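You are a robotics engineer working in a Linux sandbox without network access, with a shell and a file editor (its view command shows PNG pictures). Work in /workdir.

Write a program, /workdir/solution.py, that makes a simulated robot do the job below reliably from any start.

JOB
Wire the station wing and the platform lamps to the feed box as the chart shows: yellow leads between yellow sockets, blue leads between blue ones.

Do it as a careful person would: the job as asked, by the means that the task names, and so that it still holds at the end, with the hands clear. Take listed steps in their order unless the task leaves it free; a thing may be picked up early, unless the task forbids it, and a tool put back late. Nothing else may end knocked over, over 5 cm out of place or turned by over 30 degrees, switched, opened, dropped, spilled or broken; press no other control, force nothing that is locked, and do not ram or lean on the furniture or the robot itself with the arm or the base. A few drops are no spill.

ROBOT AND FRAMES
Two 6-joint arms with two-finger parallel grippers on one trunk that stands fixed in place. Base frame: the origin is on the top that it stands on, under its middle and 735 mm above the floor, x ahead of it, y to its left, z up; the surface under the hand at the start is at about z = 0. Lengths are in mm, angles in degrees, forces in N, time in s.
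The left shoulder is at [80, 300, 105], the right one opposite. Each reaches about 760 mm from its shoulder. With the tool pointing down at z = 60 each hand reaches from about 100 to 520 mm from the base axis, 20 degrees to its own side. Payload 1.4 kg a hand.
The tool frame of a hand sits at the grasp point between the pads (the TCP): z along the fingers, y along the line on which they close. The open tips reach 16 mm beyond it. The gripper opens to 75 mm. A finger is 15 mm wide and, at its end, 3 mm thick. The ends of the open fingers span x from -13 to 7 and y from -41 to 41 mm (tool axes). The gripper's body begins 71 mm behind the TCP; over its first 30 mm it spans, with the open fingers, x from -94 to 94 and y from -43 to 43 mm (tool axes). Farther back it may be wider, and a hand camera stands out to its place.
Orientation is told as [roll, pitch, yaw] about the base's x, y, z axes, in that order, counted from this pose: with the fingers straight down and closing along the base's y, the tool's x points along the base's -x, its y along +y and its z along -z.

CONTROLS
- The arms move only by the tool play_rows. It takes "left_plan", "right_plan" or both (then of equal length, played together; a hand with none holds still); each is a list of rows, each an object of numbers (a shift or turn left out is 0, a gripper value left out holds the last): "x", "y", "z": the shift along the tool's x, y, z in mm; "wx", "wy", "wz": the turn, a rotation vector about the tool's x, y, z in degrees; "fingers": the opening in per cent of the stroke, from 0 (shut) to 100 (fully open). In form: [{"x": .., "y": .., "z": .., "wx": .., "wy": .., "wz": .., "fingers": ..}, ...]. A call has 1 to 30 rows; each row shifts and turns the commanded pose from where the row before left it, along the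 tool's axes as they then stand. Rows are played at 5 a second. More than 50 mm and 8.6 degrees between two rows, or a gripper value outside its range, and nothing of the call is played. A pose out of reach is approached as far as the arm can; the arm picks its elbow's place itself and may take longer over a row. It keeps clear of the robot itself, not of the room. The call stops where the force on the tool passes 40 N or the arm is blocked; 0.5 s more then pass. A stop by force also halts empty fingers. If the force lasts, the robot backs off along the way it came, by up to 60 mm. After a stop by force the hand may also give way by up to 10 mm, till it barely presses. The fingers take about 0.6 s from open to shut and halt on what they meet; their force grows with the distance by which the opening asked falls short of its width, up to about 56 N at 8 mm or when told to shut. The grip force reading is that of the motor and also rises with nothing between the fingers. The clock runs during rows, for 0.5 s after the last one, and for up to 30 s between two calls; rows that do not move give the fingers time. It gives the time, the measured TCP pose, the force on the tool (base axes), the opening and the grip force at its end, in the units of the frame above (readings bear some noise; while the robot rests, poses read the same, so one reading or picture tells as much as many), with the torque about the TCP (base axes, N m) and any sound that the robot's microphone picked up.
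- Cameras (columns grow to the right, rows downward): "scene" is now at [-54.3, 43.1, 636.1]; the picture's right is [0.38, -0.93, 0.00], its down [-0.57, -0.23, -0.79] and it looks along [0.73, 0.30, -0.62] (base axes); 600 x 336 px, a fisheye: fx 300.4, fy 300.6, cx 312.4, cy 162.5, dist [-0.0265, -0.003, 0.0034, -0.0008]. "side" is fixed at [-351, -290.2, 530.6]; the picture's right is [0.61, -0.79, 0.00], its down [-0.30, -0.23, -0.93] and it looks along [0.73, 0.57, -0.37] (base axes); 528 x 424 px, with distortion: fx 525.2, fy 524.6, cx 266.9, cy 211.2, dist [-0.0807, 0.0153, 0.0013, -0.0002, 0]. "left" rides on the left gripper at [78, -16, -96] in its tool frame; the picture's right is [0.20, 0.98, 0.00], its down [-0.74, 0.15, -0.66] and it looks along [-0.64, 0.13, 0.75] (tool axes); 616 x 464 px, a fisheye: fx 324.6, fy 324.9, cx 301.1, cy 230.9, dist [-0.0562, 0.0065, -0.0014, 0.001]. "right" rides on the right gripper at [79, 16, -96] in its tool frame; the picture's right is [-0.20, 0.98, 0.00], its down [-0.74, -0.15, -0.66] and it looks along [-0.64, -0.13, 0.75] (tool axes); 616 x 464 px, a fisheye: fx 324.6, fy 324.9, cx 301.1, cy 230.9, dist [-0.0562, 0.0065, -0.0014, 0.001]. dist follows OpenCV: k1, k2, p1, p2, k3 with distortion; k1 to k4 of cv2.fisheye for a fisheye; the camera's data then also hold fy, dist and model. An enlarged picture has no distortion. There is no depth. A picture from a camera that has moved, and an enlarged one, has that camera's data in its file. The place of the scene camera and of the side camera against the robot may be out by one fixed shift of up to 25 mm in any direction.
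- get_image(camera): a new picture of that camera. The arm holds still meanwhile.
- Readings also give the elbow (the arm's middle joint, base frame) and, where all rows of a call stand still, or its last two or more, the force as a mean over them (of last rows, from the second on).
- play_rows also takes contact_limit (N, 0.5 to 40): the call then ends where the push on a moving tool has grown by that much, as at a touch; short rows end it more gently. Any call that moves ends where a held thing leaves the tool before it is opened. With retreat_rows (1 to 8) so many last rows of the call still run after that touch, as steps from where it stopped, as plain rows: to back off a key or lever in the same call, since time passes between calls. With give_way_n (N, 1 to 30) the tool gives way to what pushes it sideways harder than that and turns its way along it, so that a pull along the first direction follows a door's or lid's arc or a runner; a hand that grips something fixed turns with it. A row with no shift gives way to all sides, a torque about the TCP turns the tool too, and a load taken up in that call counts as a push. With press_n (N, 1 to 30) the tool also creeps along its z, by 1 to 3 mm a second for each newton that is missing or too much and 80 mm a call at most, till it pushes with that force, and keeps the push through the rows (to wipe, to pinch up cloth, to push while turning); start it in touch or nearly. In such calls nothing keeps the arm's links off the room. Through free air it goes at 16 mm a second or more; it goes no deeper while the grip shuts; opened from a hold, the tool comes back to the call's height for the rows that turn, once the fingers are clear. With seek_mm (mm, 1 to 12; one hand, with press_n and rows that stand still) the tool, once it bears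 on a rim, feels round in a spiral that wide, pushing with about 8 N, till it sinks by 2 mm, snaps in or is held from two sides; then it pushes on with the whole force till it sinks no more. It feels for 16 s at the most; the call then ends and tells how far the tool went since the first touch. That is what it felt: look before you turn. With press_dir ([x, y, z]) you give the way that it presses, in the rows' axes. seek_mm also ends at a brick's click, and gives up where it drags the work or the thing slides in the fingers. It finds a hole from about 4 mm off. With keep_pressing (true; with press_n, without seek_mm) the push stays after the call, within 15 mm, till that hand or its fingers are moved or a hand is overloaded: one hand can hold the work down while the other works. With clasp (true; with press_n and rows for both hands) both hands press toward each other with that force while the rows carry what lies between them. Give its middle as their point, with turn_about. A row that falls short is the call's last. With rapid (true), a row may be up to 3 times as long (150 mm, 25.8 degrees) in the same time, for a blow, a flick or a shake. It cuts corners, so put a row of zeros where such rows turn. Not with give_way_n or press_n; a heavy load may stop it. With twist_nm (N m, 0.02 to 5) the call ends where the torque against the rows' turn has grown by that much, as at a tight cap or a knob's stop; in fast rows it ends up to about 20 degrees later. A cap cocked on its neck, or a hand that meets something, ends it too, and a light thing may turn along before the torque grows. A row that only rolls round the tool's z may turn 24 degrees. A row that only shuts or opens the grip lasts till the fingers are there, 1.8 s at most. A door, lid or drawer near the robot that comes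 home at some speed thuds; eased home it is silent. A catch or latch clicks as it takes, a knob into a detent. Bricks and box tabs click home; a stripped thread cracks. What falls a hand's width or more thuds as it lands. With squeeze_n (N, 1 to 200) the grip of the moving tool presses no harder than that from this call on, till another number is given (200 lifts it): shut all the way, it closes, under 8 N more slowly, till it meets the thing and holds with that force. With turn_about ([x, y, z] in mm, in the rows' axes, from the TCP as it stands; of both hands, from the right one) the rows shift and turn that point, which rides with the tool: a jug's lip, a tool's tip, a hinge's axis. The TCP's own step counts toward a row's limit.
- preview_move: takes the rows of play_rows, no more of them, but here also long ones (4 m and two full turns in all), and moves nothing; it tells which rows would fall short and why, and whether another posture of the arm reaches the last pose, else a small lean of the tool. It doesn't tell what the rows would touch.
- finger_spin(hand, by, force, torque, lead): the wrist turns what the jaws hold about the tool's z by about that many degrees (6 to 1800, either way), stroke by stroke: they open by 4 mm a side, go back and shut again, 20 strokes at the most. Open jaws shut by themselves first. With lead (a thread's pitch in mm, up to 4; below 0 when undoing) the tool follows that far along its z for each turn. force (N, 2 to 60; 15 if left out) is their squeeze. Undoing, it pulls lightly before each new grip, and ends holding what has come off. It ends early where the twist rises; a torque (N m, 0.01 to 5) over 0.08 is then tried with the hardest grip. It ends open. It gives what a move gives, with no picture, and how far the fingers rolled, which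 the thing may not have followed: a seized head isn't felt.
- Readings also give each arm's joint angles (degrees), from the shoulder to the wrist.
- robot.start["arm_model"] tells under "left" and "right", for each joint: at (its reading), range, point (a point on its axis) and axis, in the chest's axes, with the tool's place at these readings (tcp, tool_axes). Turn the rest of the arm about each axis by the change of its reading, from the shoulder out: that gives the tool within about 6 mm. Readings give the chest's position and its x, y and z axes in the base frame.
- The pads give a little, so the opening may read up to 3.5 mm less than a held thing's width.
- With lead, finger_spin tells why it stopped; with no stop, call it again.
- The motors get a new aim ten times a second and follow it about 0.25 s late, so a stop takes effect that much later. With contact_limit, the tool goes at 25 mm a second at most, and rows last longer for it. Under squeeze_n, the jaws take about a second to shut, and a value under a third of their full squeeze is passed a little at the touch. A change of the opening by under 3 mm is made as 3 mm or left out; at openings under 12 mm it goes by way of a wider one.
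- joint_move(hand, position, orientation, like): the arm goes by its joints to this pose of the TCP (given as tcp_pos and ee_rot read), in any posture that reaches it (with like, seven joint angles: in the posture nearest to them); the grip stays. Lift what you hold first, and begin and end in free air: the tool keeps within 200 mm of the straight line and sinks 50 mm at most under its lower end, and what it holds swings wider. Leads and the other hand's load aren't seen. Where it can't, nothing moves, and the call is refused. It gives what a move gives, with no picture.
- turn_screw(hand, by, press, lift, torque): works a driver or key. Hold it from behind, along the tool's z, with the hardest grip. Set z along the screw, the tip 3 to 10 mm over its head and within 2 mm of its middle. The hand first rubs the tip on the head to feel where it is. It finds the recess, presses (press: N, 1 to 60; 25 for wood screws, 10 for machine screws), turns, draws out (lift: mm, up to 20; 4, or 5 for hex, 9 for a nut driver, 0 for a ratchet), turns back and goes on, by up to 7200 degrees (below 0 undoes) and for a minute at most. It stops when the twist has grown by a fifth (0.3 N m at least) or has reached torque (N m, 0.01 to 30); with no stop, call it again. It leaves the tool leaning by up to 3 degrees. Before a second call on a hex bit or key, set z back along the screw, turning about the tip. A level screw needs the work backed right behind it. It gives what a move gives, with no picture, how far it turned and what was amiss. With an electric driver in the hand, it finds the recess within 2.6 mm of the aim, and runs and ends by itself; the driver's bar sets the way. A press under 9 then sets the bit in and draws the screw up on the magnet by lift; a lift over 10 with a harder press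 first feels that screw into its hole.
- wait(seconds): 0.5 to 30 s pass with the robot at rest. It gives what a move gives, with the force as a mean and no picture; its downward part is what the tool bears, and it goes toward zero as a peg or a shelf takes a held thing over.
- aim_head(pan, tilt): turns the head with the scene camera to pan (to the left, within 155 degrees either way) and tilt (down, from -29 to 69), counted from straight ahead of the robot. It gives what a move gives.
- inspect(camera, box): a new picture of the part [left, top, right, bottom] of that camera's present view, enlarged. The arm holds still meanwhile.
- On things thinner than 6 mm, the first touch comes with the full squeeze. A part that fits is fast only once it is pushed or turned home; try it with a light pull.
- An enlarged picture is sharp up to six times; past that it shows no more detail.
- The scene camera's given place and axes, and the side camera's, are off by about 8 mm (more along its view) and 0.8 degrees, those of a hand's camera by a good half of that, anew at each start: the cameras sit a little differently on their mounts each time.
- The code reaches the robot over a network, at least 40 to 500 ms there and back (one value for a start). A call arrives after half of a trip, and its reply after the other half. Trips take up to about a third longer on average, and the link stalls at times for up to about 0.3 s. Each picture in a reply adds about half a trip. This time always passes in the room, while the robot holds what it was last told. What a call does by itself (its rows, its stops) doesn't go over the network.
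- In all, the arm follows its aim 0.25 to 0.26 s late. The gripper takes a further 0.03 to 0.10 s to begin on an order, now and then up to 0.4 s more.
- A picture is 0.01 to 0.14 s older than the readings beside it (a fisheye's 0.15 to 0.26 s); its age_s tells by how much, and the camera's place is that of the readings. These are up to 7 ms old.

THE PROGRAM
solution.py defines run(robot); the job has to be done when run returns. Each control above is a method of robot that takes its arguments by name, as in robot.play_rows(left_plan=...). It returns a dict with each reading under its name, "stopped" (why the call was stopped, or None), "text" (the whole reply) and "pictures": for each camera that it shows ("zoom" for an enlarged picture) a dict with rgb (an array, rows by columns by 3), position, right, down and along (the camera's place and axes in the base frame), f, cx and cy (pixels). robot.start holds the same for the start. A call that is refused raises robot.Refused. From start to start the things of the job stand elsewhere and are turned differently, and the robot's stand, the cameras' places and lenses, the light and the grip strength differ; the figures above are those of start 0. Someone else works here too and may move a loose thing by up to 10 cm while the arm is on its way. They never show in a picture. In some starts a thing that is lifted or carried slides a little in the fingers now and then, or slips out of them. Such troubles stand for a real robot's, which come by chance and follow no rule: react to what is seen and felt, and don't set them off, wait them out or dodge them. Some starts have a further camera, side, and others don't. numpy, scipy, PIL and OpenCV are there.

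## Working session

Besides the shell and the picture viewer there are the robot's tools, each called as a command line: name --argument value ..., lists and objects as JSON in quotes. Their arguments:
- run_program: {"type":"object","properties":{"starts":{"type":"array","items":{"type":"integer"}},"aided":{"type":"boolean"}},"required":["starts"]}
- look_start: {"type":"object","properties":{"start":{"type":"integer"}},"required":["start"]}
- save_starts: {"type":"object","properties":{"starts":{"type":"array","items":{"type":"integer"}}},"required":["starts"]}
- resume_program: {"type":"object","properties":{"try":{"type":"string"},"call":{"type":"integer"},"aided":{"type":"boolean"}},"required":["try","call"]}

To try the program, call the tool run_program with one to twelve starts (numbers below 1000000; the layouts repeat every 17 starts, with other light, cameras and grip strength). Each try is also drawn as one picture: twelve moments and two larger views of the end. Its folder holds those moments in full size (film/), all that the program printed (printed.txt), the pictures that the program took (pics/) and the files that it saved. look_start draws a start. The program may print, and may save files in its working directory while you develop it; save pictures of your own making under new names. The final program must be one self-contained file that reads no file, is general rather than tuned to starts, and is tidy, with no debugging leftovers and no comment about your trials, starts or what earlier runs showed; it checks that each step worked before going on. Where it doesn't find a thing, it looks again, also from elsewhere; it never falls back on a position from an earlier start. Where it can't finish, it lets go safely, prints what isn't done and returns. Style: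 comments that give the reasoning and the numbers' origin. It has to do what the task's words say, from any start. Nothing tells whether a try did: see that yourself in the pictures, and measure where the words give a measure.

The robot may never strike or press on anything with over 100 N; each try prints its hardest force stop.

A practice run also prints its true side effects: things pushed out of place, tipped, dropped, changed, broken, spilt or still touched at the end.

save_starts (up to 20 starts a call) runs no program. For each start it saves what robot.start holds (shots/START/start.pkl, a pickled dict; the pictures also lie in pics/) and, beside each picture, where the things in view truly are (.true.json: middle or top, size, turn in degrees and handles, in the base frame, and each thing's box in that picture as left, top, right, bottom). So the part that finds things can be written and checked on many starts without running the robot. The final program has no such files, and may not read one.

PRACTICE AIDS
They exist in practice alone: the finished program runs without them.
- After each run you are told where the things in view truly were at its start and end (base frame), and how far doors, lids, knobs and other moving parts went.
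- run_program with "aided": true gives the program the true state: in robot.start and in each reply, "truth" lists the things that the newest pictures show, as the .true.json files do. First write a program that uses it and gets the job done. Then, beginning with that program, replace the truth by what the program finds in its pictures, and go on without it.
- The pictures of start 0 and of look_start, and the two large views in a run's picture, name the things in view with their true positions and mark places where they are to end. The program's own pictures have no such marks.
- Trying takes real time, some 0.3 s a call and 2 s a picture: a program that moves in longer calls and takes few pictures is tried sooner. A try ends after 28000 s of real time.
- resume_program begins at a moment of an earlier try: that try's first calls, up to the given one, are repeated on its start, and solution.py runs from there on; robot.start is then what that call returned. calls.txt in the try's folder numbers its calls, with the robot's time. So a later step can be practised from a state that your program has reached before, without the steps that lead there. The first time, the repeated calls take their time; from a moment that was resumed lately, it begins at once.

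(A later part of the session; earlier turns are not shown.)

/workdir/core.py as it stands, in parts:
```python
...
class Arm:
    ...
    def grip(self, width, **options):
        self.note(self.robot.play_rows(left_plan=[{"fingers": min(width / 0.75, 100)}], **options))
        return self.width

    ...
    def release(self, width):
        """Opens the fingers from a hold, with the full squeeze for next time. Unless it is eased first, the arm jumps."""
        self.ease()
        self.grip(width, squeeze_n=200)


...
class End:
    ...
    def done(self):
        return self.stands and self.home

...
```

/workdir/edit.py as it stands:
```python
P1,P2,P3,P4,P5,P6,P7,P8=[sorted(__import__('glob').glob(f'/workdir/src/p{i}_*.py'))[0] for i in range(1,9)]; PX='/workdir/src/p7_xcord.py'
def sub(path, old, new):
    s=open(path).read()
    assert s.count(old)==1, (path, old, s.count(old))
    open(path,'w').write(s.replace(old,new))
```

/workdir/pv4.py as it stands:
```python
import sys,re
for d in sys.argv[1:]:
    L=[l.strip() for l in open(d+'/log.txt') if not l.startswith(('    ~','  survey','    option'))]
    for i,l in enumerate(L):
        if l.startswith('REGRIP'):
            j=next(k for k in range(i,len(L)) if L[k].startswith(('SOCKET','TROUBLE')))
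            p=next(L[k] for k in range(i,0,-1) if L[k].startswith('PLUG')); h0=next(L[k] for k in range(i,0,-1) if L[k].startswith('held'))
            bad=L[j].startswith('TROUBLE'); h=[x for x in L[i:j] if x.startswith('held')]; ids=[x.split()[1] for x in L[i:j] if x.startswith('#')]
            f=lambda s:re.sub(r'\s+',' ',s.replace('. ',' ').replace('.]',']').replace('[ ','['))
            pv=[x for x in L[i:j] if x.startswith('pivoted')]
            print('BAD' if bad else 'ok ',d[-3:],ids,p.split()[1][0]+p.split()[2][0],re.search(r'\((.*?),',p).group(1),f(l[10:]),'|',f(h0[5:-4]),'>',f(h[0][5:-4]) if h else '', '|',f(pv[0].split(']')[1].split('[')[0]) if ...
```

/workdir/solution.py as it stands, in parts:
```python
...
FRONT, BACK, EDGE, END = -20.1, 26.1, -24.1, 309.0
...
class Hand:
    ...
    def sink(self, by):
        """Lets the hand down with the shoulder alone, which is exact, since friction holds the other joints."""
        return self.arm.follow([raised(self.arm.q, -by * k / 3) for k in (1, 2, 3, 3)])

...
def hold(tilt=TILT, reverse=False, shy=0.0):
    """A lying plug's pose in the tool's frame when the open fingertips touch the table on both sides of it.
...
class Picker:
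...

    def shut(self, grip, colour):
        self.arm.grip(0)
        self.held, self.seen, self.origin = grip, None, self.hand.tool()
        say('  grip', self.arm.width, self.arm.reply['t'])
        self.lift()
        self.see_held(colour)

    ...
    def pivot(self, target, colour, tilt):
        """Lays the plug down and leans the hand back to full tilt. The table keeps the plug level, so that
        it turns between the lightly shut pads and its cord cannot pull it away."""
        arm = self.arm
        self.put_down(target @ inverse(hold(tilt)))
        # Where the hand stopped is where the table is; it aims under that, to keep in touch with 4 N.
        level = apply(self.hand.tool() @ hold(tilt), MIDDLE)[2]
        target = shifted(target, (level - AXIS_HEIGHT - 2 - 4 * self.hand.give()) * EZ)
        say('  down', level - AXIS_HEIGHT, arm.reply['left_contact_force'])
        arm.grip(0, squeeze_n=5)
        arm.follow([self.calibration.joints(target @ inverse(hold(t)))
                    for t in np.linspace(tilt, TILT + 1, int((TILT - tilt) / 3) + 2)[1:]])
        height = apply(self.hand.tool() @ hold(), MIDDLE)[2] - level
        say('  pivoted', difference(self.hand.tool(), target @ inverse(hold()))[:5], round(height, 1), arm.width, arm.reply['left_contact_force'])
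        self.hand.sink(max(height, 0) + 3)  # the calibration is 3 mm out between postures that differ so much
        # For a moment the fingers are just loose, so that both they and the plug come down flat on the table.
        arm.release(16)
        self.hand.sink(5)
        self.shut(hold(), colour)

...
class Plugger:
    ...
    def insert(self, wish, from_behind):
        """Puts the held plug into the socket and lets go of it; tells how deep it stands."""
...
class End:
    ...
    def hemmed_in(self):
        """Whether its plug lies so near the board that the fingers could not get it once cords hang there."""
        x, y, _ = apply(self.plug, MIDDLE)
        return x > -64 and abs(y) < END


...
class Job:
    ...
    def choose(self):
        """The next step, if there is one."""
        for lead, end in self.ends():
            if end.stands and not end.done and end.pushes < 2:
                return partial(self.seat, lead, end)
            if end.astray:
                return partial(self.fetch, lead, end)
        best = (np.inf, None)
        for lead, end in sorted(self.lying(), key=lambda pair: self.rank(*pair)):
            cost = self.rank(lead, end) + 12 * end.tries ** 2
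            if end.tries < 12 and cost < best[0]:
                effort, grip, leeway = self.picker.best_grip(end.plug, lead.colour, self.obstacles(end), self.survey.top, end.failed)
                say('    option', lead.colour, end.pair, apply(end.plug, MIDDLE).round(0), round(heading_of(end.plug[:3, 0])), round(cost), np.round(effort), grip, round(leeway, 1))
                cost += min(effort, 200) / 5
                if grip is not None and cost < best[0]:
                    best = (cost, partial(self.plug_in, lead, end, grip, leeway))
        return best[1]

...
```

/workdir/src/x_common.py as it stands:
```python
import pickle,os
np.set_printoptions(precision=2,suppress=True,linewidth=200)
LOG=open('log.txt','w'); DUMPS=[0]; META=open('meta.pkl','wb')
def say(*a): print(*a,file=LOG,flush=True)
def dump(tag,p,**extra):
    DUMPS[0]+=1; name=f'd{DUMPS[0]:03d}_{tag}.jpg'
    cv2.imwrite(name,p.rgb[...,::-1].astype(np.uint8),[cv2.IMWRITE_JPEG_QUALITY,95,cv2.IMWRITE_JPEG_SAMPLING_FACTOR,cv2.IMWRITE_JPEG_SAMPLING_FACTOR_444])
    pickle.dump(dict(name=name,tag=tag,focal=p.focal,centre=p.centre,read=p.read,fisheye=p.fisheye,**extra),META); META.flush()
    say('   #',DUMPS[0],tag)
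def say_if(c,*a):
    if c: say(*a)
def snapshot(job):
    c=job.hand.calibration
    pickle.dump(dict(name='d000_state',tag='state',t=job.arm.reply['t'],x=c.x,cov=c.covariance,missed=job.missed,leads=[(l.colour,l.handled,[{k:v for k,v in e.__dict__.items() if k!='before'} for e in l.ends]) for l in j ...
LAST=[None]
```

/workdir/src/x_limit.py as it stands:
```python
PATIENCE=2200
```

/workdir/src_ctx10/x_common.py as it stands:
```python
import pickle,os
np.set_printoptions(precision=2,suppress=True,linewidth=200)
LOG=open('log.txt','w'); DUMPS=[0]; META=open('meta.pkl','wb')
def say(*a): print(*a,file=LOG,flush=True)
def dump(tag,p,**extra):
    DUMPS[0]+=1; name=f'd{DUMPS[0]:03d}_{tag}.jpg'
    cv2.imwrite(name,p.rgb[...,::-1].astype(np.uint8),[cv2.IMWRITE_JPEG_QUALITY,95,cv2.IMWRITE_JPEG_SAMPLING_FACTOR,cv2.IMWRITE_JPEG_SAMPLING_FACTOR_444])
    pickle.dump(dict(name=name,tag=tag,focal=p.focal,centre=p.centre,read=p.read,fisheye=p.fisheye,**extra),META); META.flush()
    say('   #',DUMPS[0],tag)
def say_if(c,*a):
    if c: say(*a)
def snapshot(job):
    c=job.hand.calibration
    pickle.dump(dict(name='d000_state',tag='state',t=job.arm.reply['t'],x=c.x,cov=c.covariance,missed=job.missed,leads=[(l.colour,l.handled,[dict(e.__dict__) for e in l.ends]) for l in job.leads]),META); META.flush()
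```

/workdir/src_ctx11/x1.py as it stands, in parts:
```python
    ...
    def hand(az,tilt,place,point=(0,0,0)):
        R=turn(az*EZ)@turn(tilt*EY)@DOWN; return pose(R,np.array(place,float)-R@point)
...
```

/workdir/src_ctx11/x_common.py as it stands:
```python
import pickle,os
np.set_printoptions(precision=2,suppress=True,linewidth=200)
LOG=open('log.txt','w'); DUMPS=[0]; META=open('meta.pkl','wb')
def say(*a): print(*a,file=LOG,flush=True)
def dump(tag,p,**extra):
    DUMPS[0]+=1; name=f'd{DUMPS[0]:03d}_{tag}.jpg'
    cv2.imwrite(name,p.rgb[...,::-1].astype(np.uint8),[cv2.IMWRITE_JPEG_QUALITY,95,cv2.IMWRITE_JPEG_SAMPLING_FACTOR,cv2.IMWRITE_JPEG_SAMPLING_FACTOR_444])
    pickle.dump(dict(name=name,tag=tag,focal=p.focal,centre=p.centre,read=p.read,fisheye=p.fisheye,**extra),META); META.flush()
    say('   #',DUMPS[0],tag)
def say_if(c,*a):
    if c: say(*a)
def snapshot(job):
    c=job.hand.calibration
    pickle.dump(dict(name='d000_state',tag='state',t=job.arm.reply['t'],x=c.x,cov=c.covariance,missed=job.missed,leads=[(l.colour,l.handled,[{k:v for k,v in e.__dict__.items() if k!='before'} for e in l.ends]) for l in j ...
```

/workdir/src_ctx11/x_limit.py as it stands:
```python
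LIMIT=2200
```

View /workdir/v/a.png

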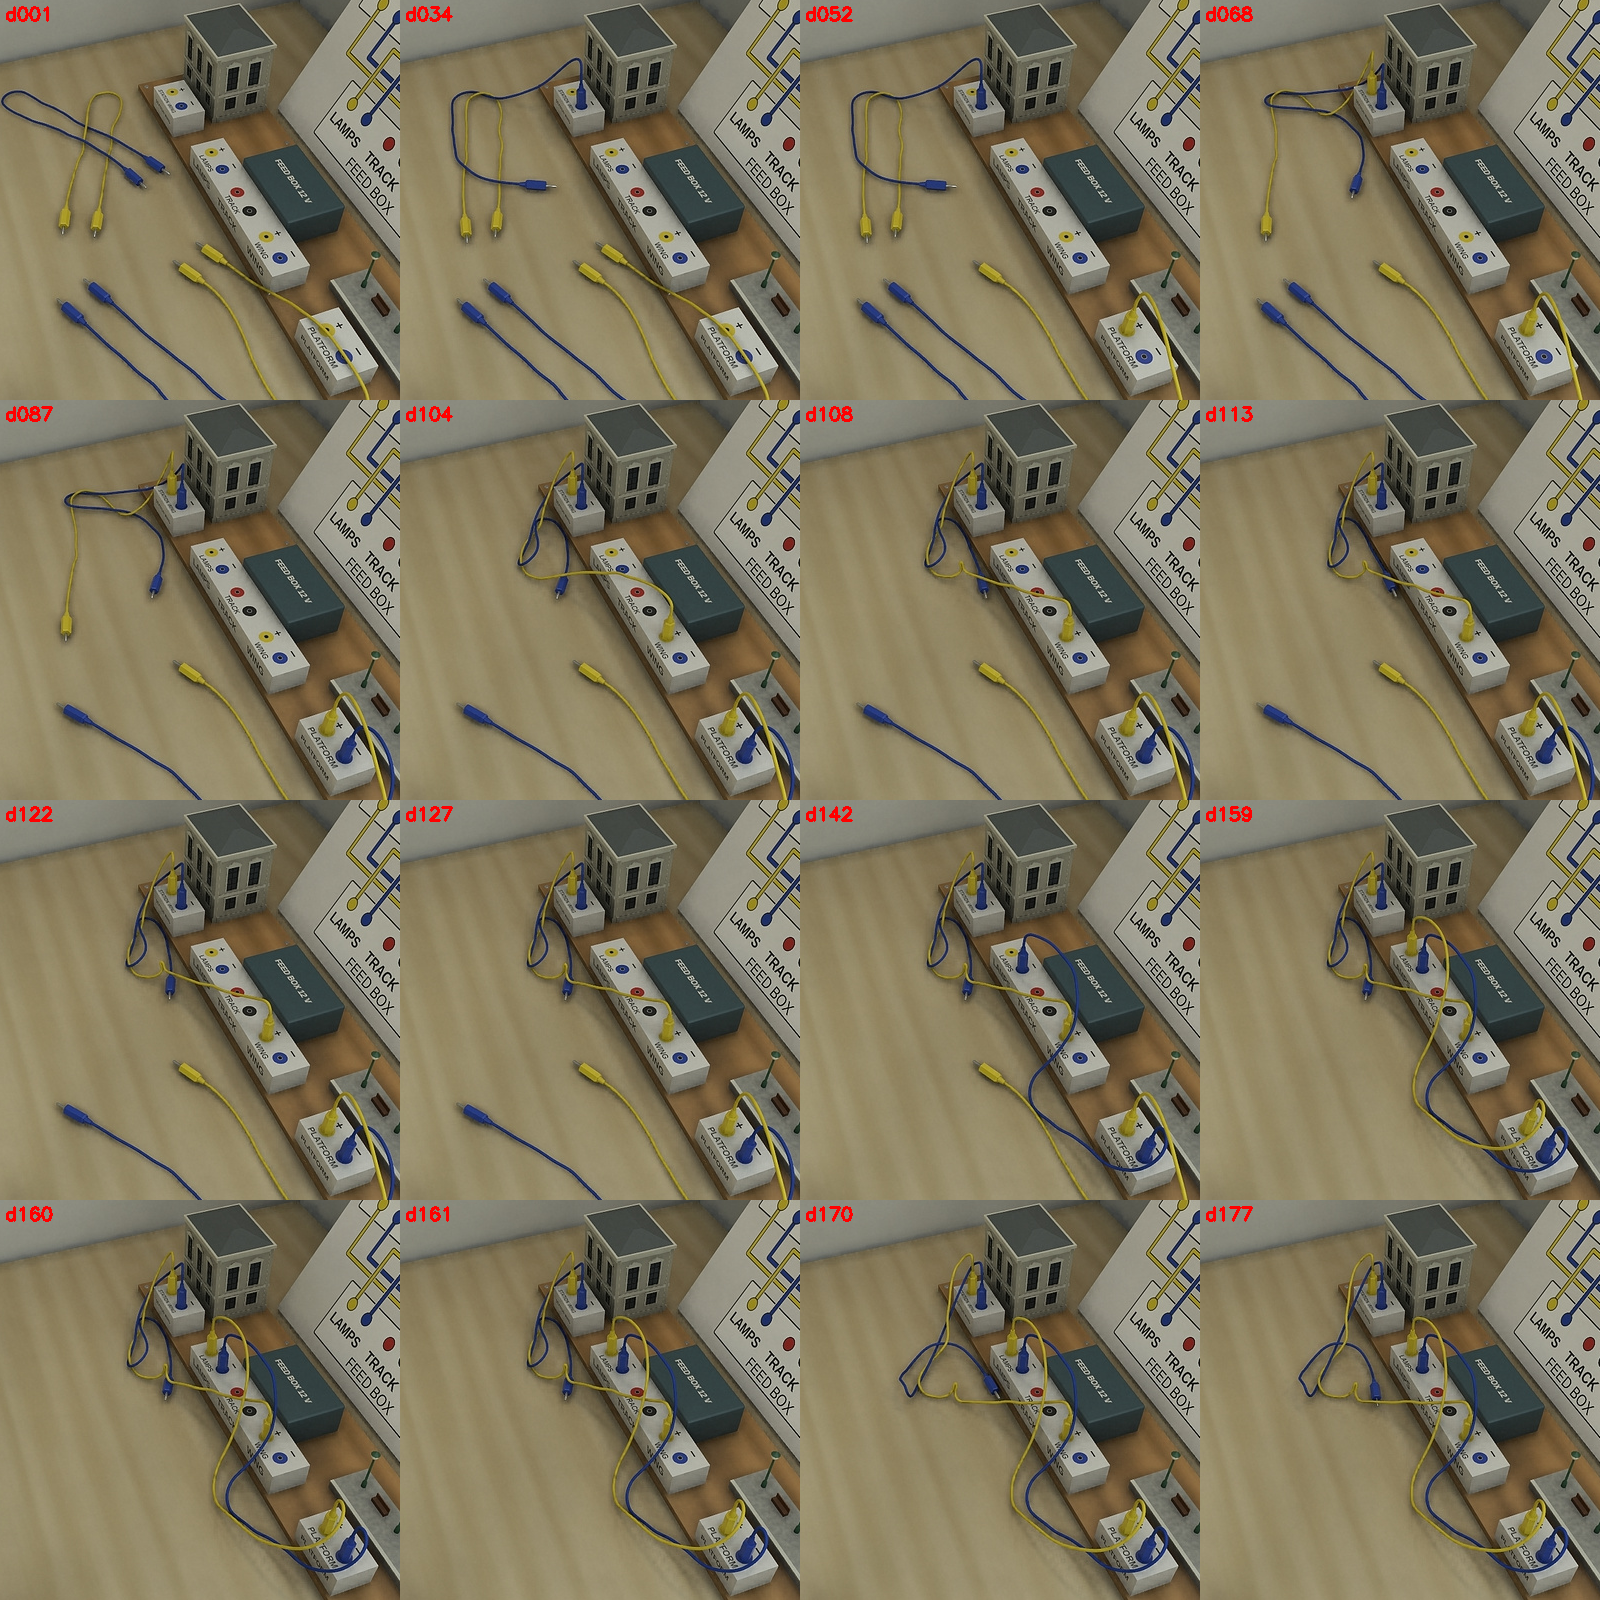

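```bash
cd /workdir; cat > lh.py <<'EOF'
import sys,re
nums=lambda s:[float(v) for v in re.findall(r'-?\d+\.?\d*(?:e-?\d+)?',s)]
rows=[]
for d in sys.argv[1:]:
    txt=open(d+'/log.txt').read(); done=[]
    for blk in txt.split('\nPLUG ')[1:]:
        h=blk.split('\n')[0]
        if h.startswith('fetch'): continue
        name=h[0]+h.split()[1][0]; v=nums(h)
        land=re.search(r'landed \[(.*?)\]',blk); grip=re.search(r'  grip ([\d.]+)',blk)
        feed=[x for x in done if x[1] in 'WL']
        if name[1] in 'WL' and feed and land and 'NUDGE' not in blk:
            rows.append((name,int(v[0]),int(v[1]),int(v[3]),int(v[4]),nums(land.group(1))[2],grip and float(grip.group(1)),','.join(feed),d[-12:]))
        if 'INSERTED' in blk: done.append(name)
for r in sorted(rows,key=lambda r:(r[0],-r[1])):
    if r[1]>-108 or r[5]>2.2 or (r[6] or 0)<9: print(*r,'<<<' if r[5]>2.2 or (r[6] or 0)<9 else '')
print(len(rows))
EOF
python3 lh.py runs/031_start* runs/041_start* runs/042_start*; for c in 5 6 7 8 9; do echo ctx$c $(grep -c "release(16)\|grip(16" src_ctx$c/p7_work.py); done
```

```text
bL -79 -48 85 34 -0.86 11.4 bW,yW 031_start151 
bL -79 -48 86 34 0.59 11.8 yW,bW 042_start168 
bL -88 25 113 15 1.22 11.2 bW 031_start149 
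bL -94 27 110 15 0.97 11.4 yW,bW 042_start166 
bL -95 0 112 15 -0.44 11.8 yW,bW 042_start183 
bL -98 58 122 -5 1.76 11.2 bW,yL 031_start149 
bL -101 56 125 15 4.56 0.0 bW 031_start149 <<<
bW -41 88 -103 -25 4.8 0.0 yW 042_start170 <<<
bW -45 -48 -108 -25 -0.24 9.9 yW 042_start165 
bW -56 78 -106 -5 -0.91 11.5 yW,bL,yL 042_start170 
bW -57 91 -114 -5 5.54 1.7 yW 042_start170 <<<
bW -62 95 -121 -25 2.78 11.0 yW 041_start153 <<<
bW -63 96 -123 -5 6.34 4.2 yW 041_start153 <<<
bW -67 -5 -120 -5 1.42 11.4 yW 031_start136 
bW -68 96 -125 -15 6.25 3.6 yW 042_start170 <<<
bW -69 57 -133 -5 0.11 11.2 yW 041_start157 
bW -70 57 -129 -5 4.08 11.2 yW 042_start174 <<<
bW -72 60 -119 -5 1.64 11.3 yW 031_start140 
bW -83 55 -75 15 -0.46 11.4 yW 041_start163 
bW -84 15 -78 15 0.25 11.5 yW 031_start145 
bW -84 45 -121 5 2.66 11.1 yW 041_start154 <<<
bW -85 45 -121 5 1.16 11.4 yW 031_start137 
bW -85 -62 -97 15 0.81 11.5 yW 031_start139 
bW -87 20 -81 15 1.66 11.4 yW 031_start144 
bW -88 8 -84 15 1.12 10.1 yW,bL,yL 042_start170 
bW -90 -34 -95 15 2.62 11.2 yW 031_start139 <<<
bW -90 -26 -91 15 -0.87 11.4 yW,bL,yL 041_start153 
bW -90 57 -72 15 1.72 11.4 yW 041_start158 
bW -91 128 -112 -25 0.04 11.3 yW 042_start162 
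bW -95 126 -92 -5 3.37 11.2 yW 042_start168 <<<
bW -95 36 -141 -5 -0.3 11.5 bL,yL,yW 042_start169 
bW -96 55 -92 15 1.15 11.6 yW 042_start167 
bW -99 86 -86 5 2.31 11.4 yW 041_start158 <<<
bW -100 109 -98 -25 1.13 11.4 yW 031_start145 
bW -101 -42 -108 15 1.35 10.1 yW,bL,yL 042_start170 
bW -102 36 -116 15 1.21 11.3 yW 042_start171 
bW -103 105 -95 -5 3.36 11.0 yW 041_start163 <<<
bW -105 -60 -105 15 1.25 10.1 yW,bL,yL 042_start170 
bW -106 88 -94 5 3.68 11.2 yW 031_start141 <<<
bW -106 12 -81 15 1.09 11.8 yW 041_start159 
bW -106 -33 -100 15 0.42 10.1 yW,bL,yL 042_start170 
bW -106 -47 -101 15 0.91 10.1 yW,bL,yL 042_start170 
bW -106 -45 -101 15 0.85 10.8 yW,bL,yL 042_start170 
bW -109 106 -99 5 2.65 11.2 yW 042_start166 <<<
bW -117 54 -88 15 3.57 11.2 yW 031_start144 <<<
bW -121 18 -114 15 2.28 11.2 yW 031_start139 <<<
bW -230 159 -137 5 2.61 11.9 yW 041_start156 <<<
yL -53 -128 120 -5 -0.09 11.8 yW,bW,bL 042_start183 
yL -63 -103 132 -15 -0.08 11.4 yW,bW 041_start154 
yL -70 -110 131 -5 0.57 11.2 yW,bW,bL 031_start137 
yL -75 -109 89 34 0.67 11.5 yW,bW,bL 031_start145 
yL -75 -123 117 -5 0.04 11.4 yW,bW,bL 042_start166 
yL -76 -109 93 34 -0.09 11.5 yW,bL,bW 042_start162 
yL -77 -75 106 15 0.14 11.5 yW,bW,bL 031_start140 
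yL -77 -75 106 15 0.87 11.5 yW,bW,bL 041_start157 
yL -77 -76 105 15 -0.33 11.5 yW,bW,bL 042_start174 
yL -81 -69 121 5 -0.12 11.4 yW,bW,bL 042_start165 
yL -83 -135 105 15 0.6 11.8 yW,bW,bL 041_start159 
yL -84 -78 107 15 1.15 11.3 yW,bW,bL 042_start167 
yL -85 -115 112 5 0.74 11.5 yW,bW,bL 031_start139 
yL -86 -115 110 5 0.11 11.9 yW,bW,bL 041_start156 
yL -86 -95 79 34 -0.25 11.6 bW,yW,bL 042_start181 
yL -89 -59 103 15 -0.23 11.8 yW,bW,bL 031_start148 
yL -89 -53 116 34 0.13 11.4 yW,bL 041_start153 
yL -89 -53 116 34 0.32 11.3 yW,bL 042_start170 
yL -90 -97 92 -15 2.15 11.2 yW,bW,bL 031_start141 
yL -90 -97 82 34 0.38 11.4 yW,bW,bL 041_start158 
yL -91 -116 140 5 1.12 11.4 bW 031_start149 
yL -92 -94 84 5 0.54 11.1 yW,bW,bL 031_start147 
yL -94 -57 85 34 0.02 11.4 yW,bW,bL 031_start144 
yL -94 -57 86 34 0.1 11.5 yW,bW,bL 041_start161 
yL -94 -45 133 -5 0.35 11.1 yW,bW,bL 042_start171 
yL -103 -62 92 34 0.54 10.2 yW,bW,bL 031_start136 
139
ctx5 0
ctx6 1
ctx7 1
ctx8 1
ctx9 1
```

```bash
cd /workdir; python3 pv4.py runs/042_start* | grep BAD | cut -c1-150; python3 pv4.py runs/041_start* runs/042_start* | wc -l; for s in 169 181 183; do grep -B22 'TROUBLE the plug is not in' runs/042_start$s/log.txt | grep -v '  ~\|   #' | cut -c1-120 | tail -7; done; grep -A12 'SEAT 197.8' runs/042_start162/log.txt | grep STOPPED; grep STOPPED runs/042_start*/log.txt | cut -c1-190
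```

```text
BAD 162 ['46'] bS -5 [-110 -20 6] -74 | [-0 -40 -0] [0.7 -0.6 1.8] 0.77 11.3 > [32 -8 2] [0.6 -0.6 2.1] 0.79 10.3 |  1.4 12.4 
BAD 162 ['189'] bW -25 [-110 40 6] -62 | [-7 -65 -1] [2.9 -0.9 -0.1] 0.62 11.3 > [-3 -9 -0] [0.5 -2 -4.7] 0.56 11.2 |  -1.6 10.4 
BAD 162 ['196'] bW 15 [-150 -40 6] -94 | [48 -18 8] [-0.9 -0.3 2 ] 0.75 11.3 > [25 6 -2] [-1.2 0.6 9.7] 0.27 11.7 |  2.0 11.9 
BAD 162 ['203'] bW 15 [-150 -60 6] -98 | [ 0 -19 0] [-0.1 -0.3 2.3] 0.78 11.9 > [-6 0 0] [-6.3 -0.9 0.7] 0.46 11.9 |  1.2 12.2 
BAD 166 ['133'] bL 15 [-130 60 6] 110 | [ 0 -19 0] [-0.7 -0.4 0.7] 0.77 11.4 > [7 3 -0] [-4.4 -0.4 -1.4] 0.84 11.2 |  0.9 12.4 
BAD 167 ['7'] bS -5 [-230 -20 6] -88 | [ 0 -39 0] [-1.9 -0.7 1.1] 0.81 11.3 > [-1 2 1] [-5.4 -0.7 0.2] 0.86 11.9 |  1.9 12.4 
BAD 168 ['31'] yP 15 [-210 0 6] 139 | [ 1 -19 1] [-1.3 0.6 2 ] 0.89 11.5 > [3 -6 0] [-0.8 0.6 1.5] 0.81 11.8 |  2.7 12.5 
BAD 169 ['159'] bW -5 [-150 0 6] -121 | [-1 -39 -0] [-2 -1 2.4] 0.82 11.5 > [6 -1 1] [-3.5 0.8 6.4] 0.4 11.5 |  0.3 12.2 
BAD 169 [] bW 15 [-190 20 6] -154 | [ 4 -28 1] [-0.3 -1 0.1] 0.8 11.3 >  |  -0.8 12.2 
BAD 170 ['183'] bW -5 [-90 0 6] -66 | [-0 -39 0] [-2.6 -0.4 2.5] 0.81 11.5 > [32 -14 4] [-3.1 -0.4 4.8] 0.78 10.3 |  0.9 12.2 
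BAD 170 ['189'] bW 15 [-110 -60 6] -84 | [30 -20 5] [0.2 -0.4 1.2] 0.75 10.1 > [32 0 -0] [1.6 -0 0.1] 0.3 10.1 |  1.5 10.8 
BAD 170 ['195'] bW 15 [-110 -80 6] -90 | [31 -20 5] [0.9 -0.4 1.9] 0.7 10.1 > [30 -1 -0] [-4 -0.3 0.2] 0.23 10.1 |  1.1 10.8 
BAD 170 ['201'] bW 15 [-110 -80 6] -91 | [28 -19 5] [0.6 -0.5 0.9] 0.7 10.1 > [34 -14 5] [-3.1 -0.9 -3 ] 0.23 9.8 |  1.7 10.8 
BAD 170 [] bW 15 [-110 -80 6] -91 | [14 -19 3] [0.2 -0.5 0.8] 0.8 10.8 >  |  1.0 10.8 
BAD 170 ['213'] bW 15 [-110 -100 6] -98 | [27 -19 5] [0.2 -0.4 1.5] 0.69 10.1 > [1 -9 3] [-4.3 -0.5 -7.1] 0.22 9.4 |  1.8 10.8 
BAD 170 [] bW 15 [-110 -100 6] -95 | [27 -20 5] [0.2 -0.5 0.7] 0.74 10.1 >  |  1.4 10.8 
BAD 171 ['181'] yL -5 [-130 -60 6] 123 | [ 0 -39 -0] [-0.2 -0.4 2.7] 0.86 11.1 > [-0 -11 -0] [0.3 -0.4 1.8] 0.82 11.3 |  1.3 12.4 
BAD 174 ['11'] bS -25 [-110 -20 6] -78 | [ 4 -59 2] [2 -0.5 0.7] 0.77 11.2 > [-2 -10 -0] [0.5 -0.6 1.2] 0.9 11.5 |  0.3 12.2 
BAD 181 [] yW 5 [-230 140 6] 173 | [-1 -28 -0] [0.4 -0.5 1.9] 0.82 11.2 >  |  4.4 12.0 
BAD 181 ['121'] yW 15 [-270 160 6] 174 | [ 0 -19 -0] [0.7 -0.5 1.6] 0.83 11.4 > [0 -6 -1] [0.8 -0.5 1.7] 0.81 11.6 |  2.0 12.0 
BAD 183 ['28'] bS 5 [-110 -20 6] -63 | [ 1 -33 -0] [-1.3 -0.2 1.3] 0.85 12.0 > [-7 2 0] [-5.7 -0.2 0.9] 0.89 11.6 |  1.0 12.0 
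161
  held [  4. -28.   1.] [-0.3 -1.   0.1] 0.8 11.3 new
  bend 3
  REGRIP at [-190.   20.    6.] -154
  down 2.352860343882152 [0.7, 3.3, 11.5]
  pivoted [-0.53 -0.49 -0.26  3.29 -2.73] -0.8 12.2 [-3.1, 0.7, 0.6]
  grip 0.0 765.3
TROUBLE the plug is not in the fingers
  held [ -1. -28.  -0.] [ 0.4 -0.5  1.9] 0.82 11.2 new
  bend -1
  REGRIP at [-230.  140.    6.] 173
  down 1.0728441209882984 [-1.6, -0.6, 4.3]
  pivoted [ 1.16  1.54 -0.55  2.15  0.49] 4.4 12.0 [-4.0, -1.4, 2.7]
  grip 0.0 620.3
TROUBLE the plug is not in the fingers
  lying [ -58.4 -101.8    4.3] 127 [-0.  0.] 0.85 (0, 0, 0, 0)
  lying [ -58.  -102.1    4.1] 127 [-0.  0.] 0.84 (0, 0, 0, 0)
  hover -0.0 0.1 2.0
  landed [ 1.02 -0.01  0.2 ] [0.1, 0.5, 1.1]
  grip 11.8 238.8
STOPPED stopped in row 5 (left hand): the held thing left the tool; the comman 242.1 [-0.4 -1.7 -1.   0.9  0.4 -1. ] [-0
TROUBLE the plug is not in the fingers
runs/042_start162/log.txt:STOPPED stopped in row 5 (left hand): the arm was blocked (hand on something o 806.2 [ 0.  16.5  8.8 17.3 -0.3  0.3] [-2.7, -1.2, 1.7]
runs/042_start165/log.txt:STOPPED stopped in row 20 (left hand): the held thing left the tool; the comma 551.4 [ 7.2 12.9  4.5 -6.5  6.9  3.7] [1.0, -0.6, 1.8]
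runs/042_start171/log.txt:STOPPED stopped in row 5 (left hand): the held thing left the tool; the comman 437.9 [ 16.8 -35.4  27.8 -49.1 -32.2  54.6] [0.1, -0.4, -0.2]
runs/042_start183/log.txt:STOPPED stopped in row 5 (left hand): the held thing left the tool; the comman 242.1 [-0.4 -1.7 -1.   0.9  0.4 -1. ] [-0.2, -0.5, -1.5]
```

```bash
cd /workdir; cp -r src src_ctx12a; cat > /tmp/e.py <<'EOF'
import sys; sys.path.insert(0,'/workdir')
from edit import *
sub(P8,"return x > -64 and abs(y) < END","return x > -74 and abs(y) < END")
sub(P8,"if end.tries < 12 and cost < best[0]:","if end.tries < 20 and cost < best[0]:")
sub(P7,'''        # For a moment the fingers are just loose, so that both they and the plug come down flat on the table.
        arm.release(16)
        self.hand.sink(5)
        self.shut(hold(), colour)''','''        self.shut(hold(), colour)''')
sub(P7,'''    def shut(self, grip, colour):
        self.arm.grip(0)
''','''    def shut(self, grip, colour):
        self.arm.grip(0, squeeze_n=200)
''')
EOF
python3 /tmp/e.py; python3 build.py src/x_common.py src/x_limit.py; python3 -m py_compile solution.py
```

```text
(no output)
```

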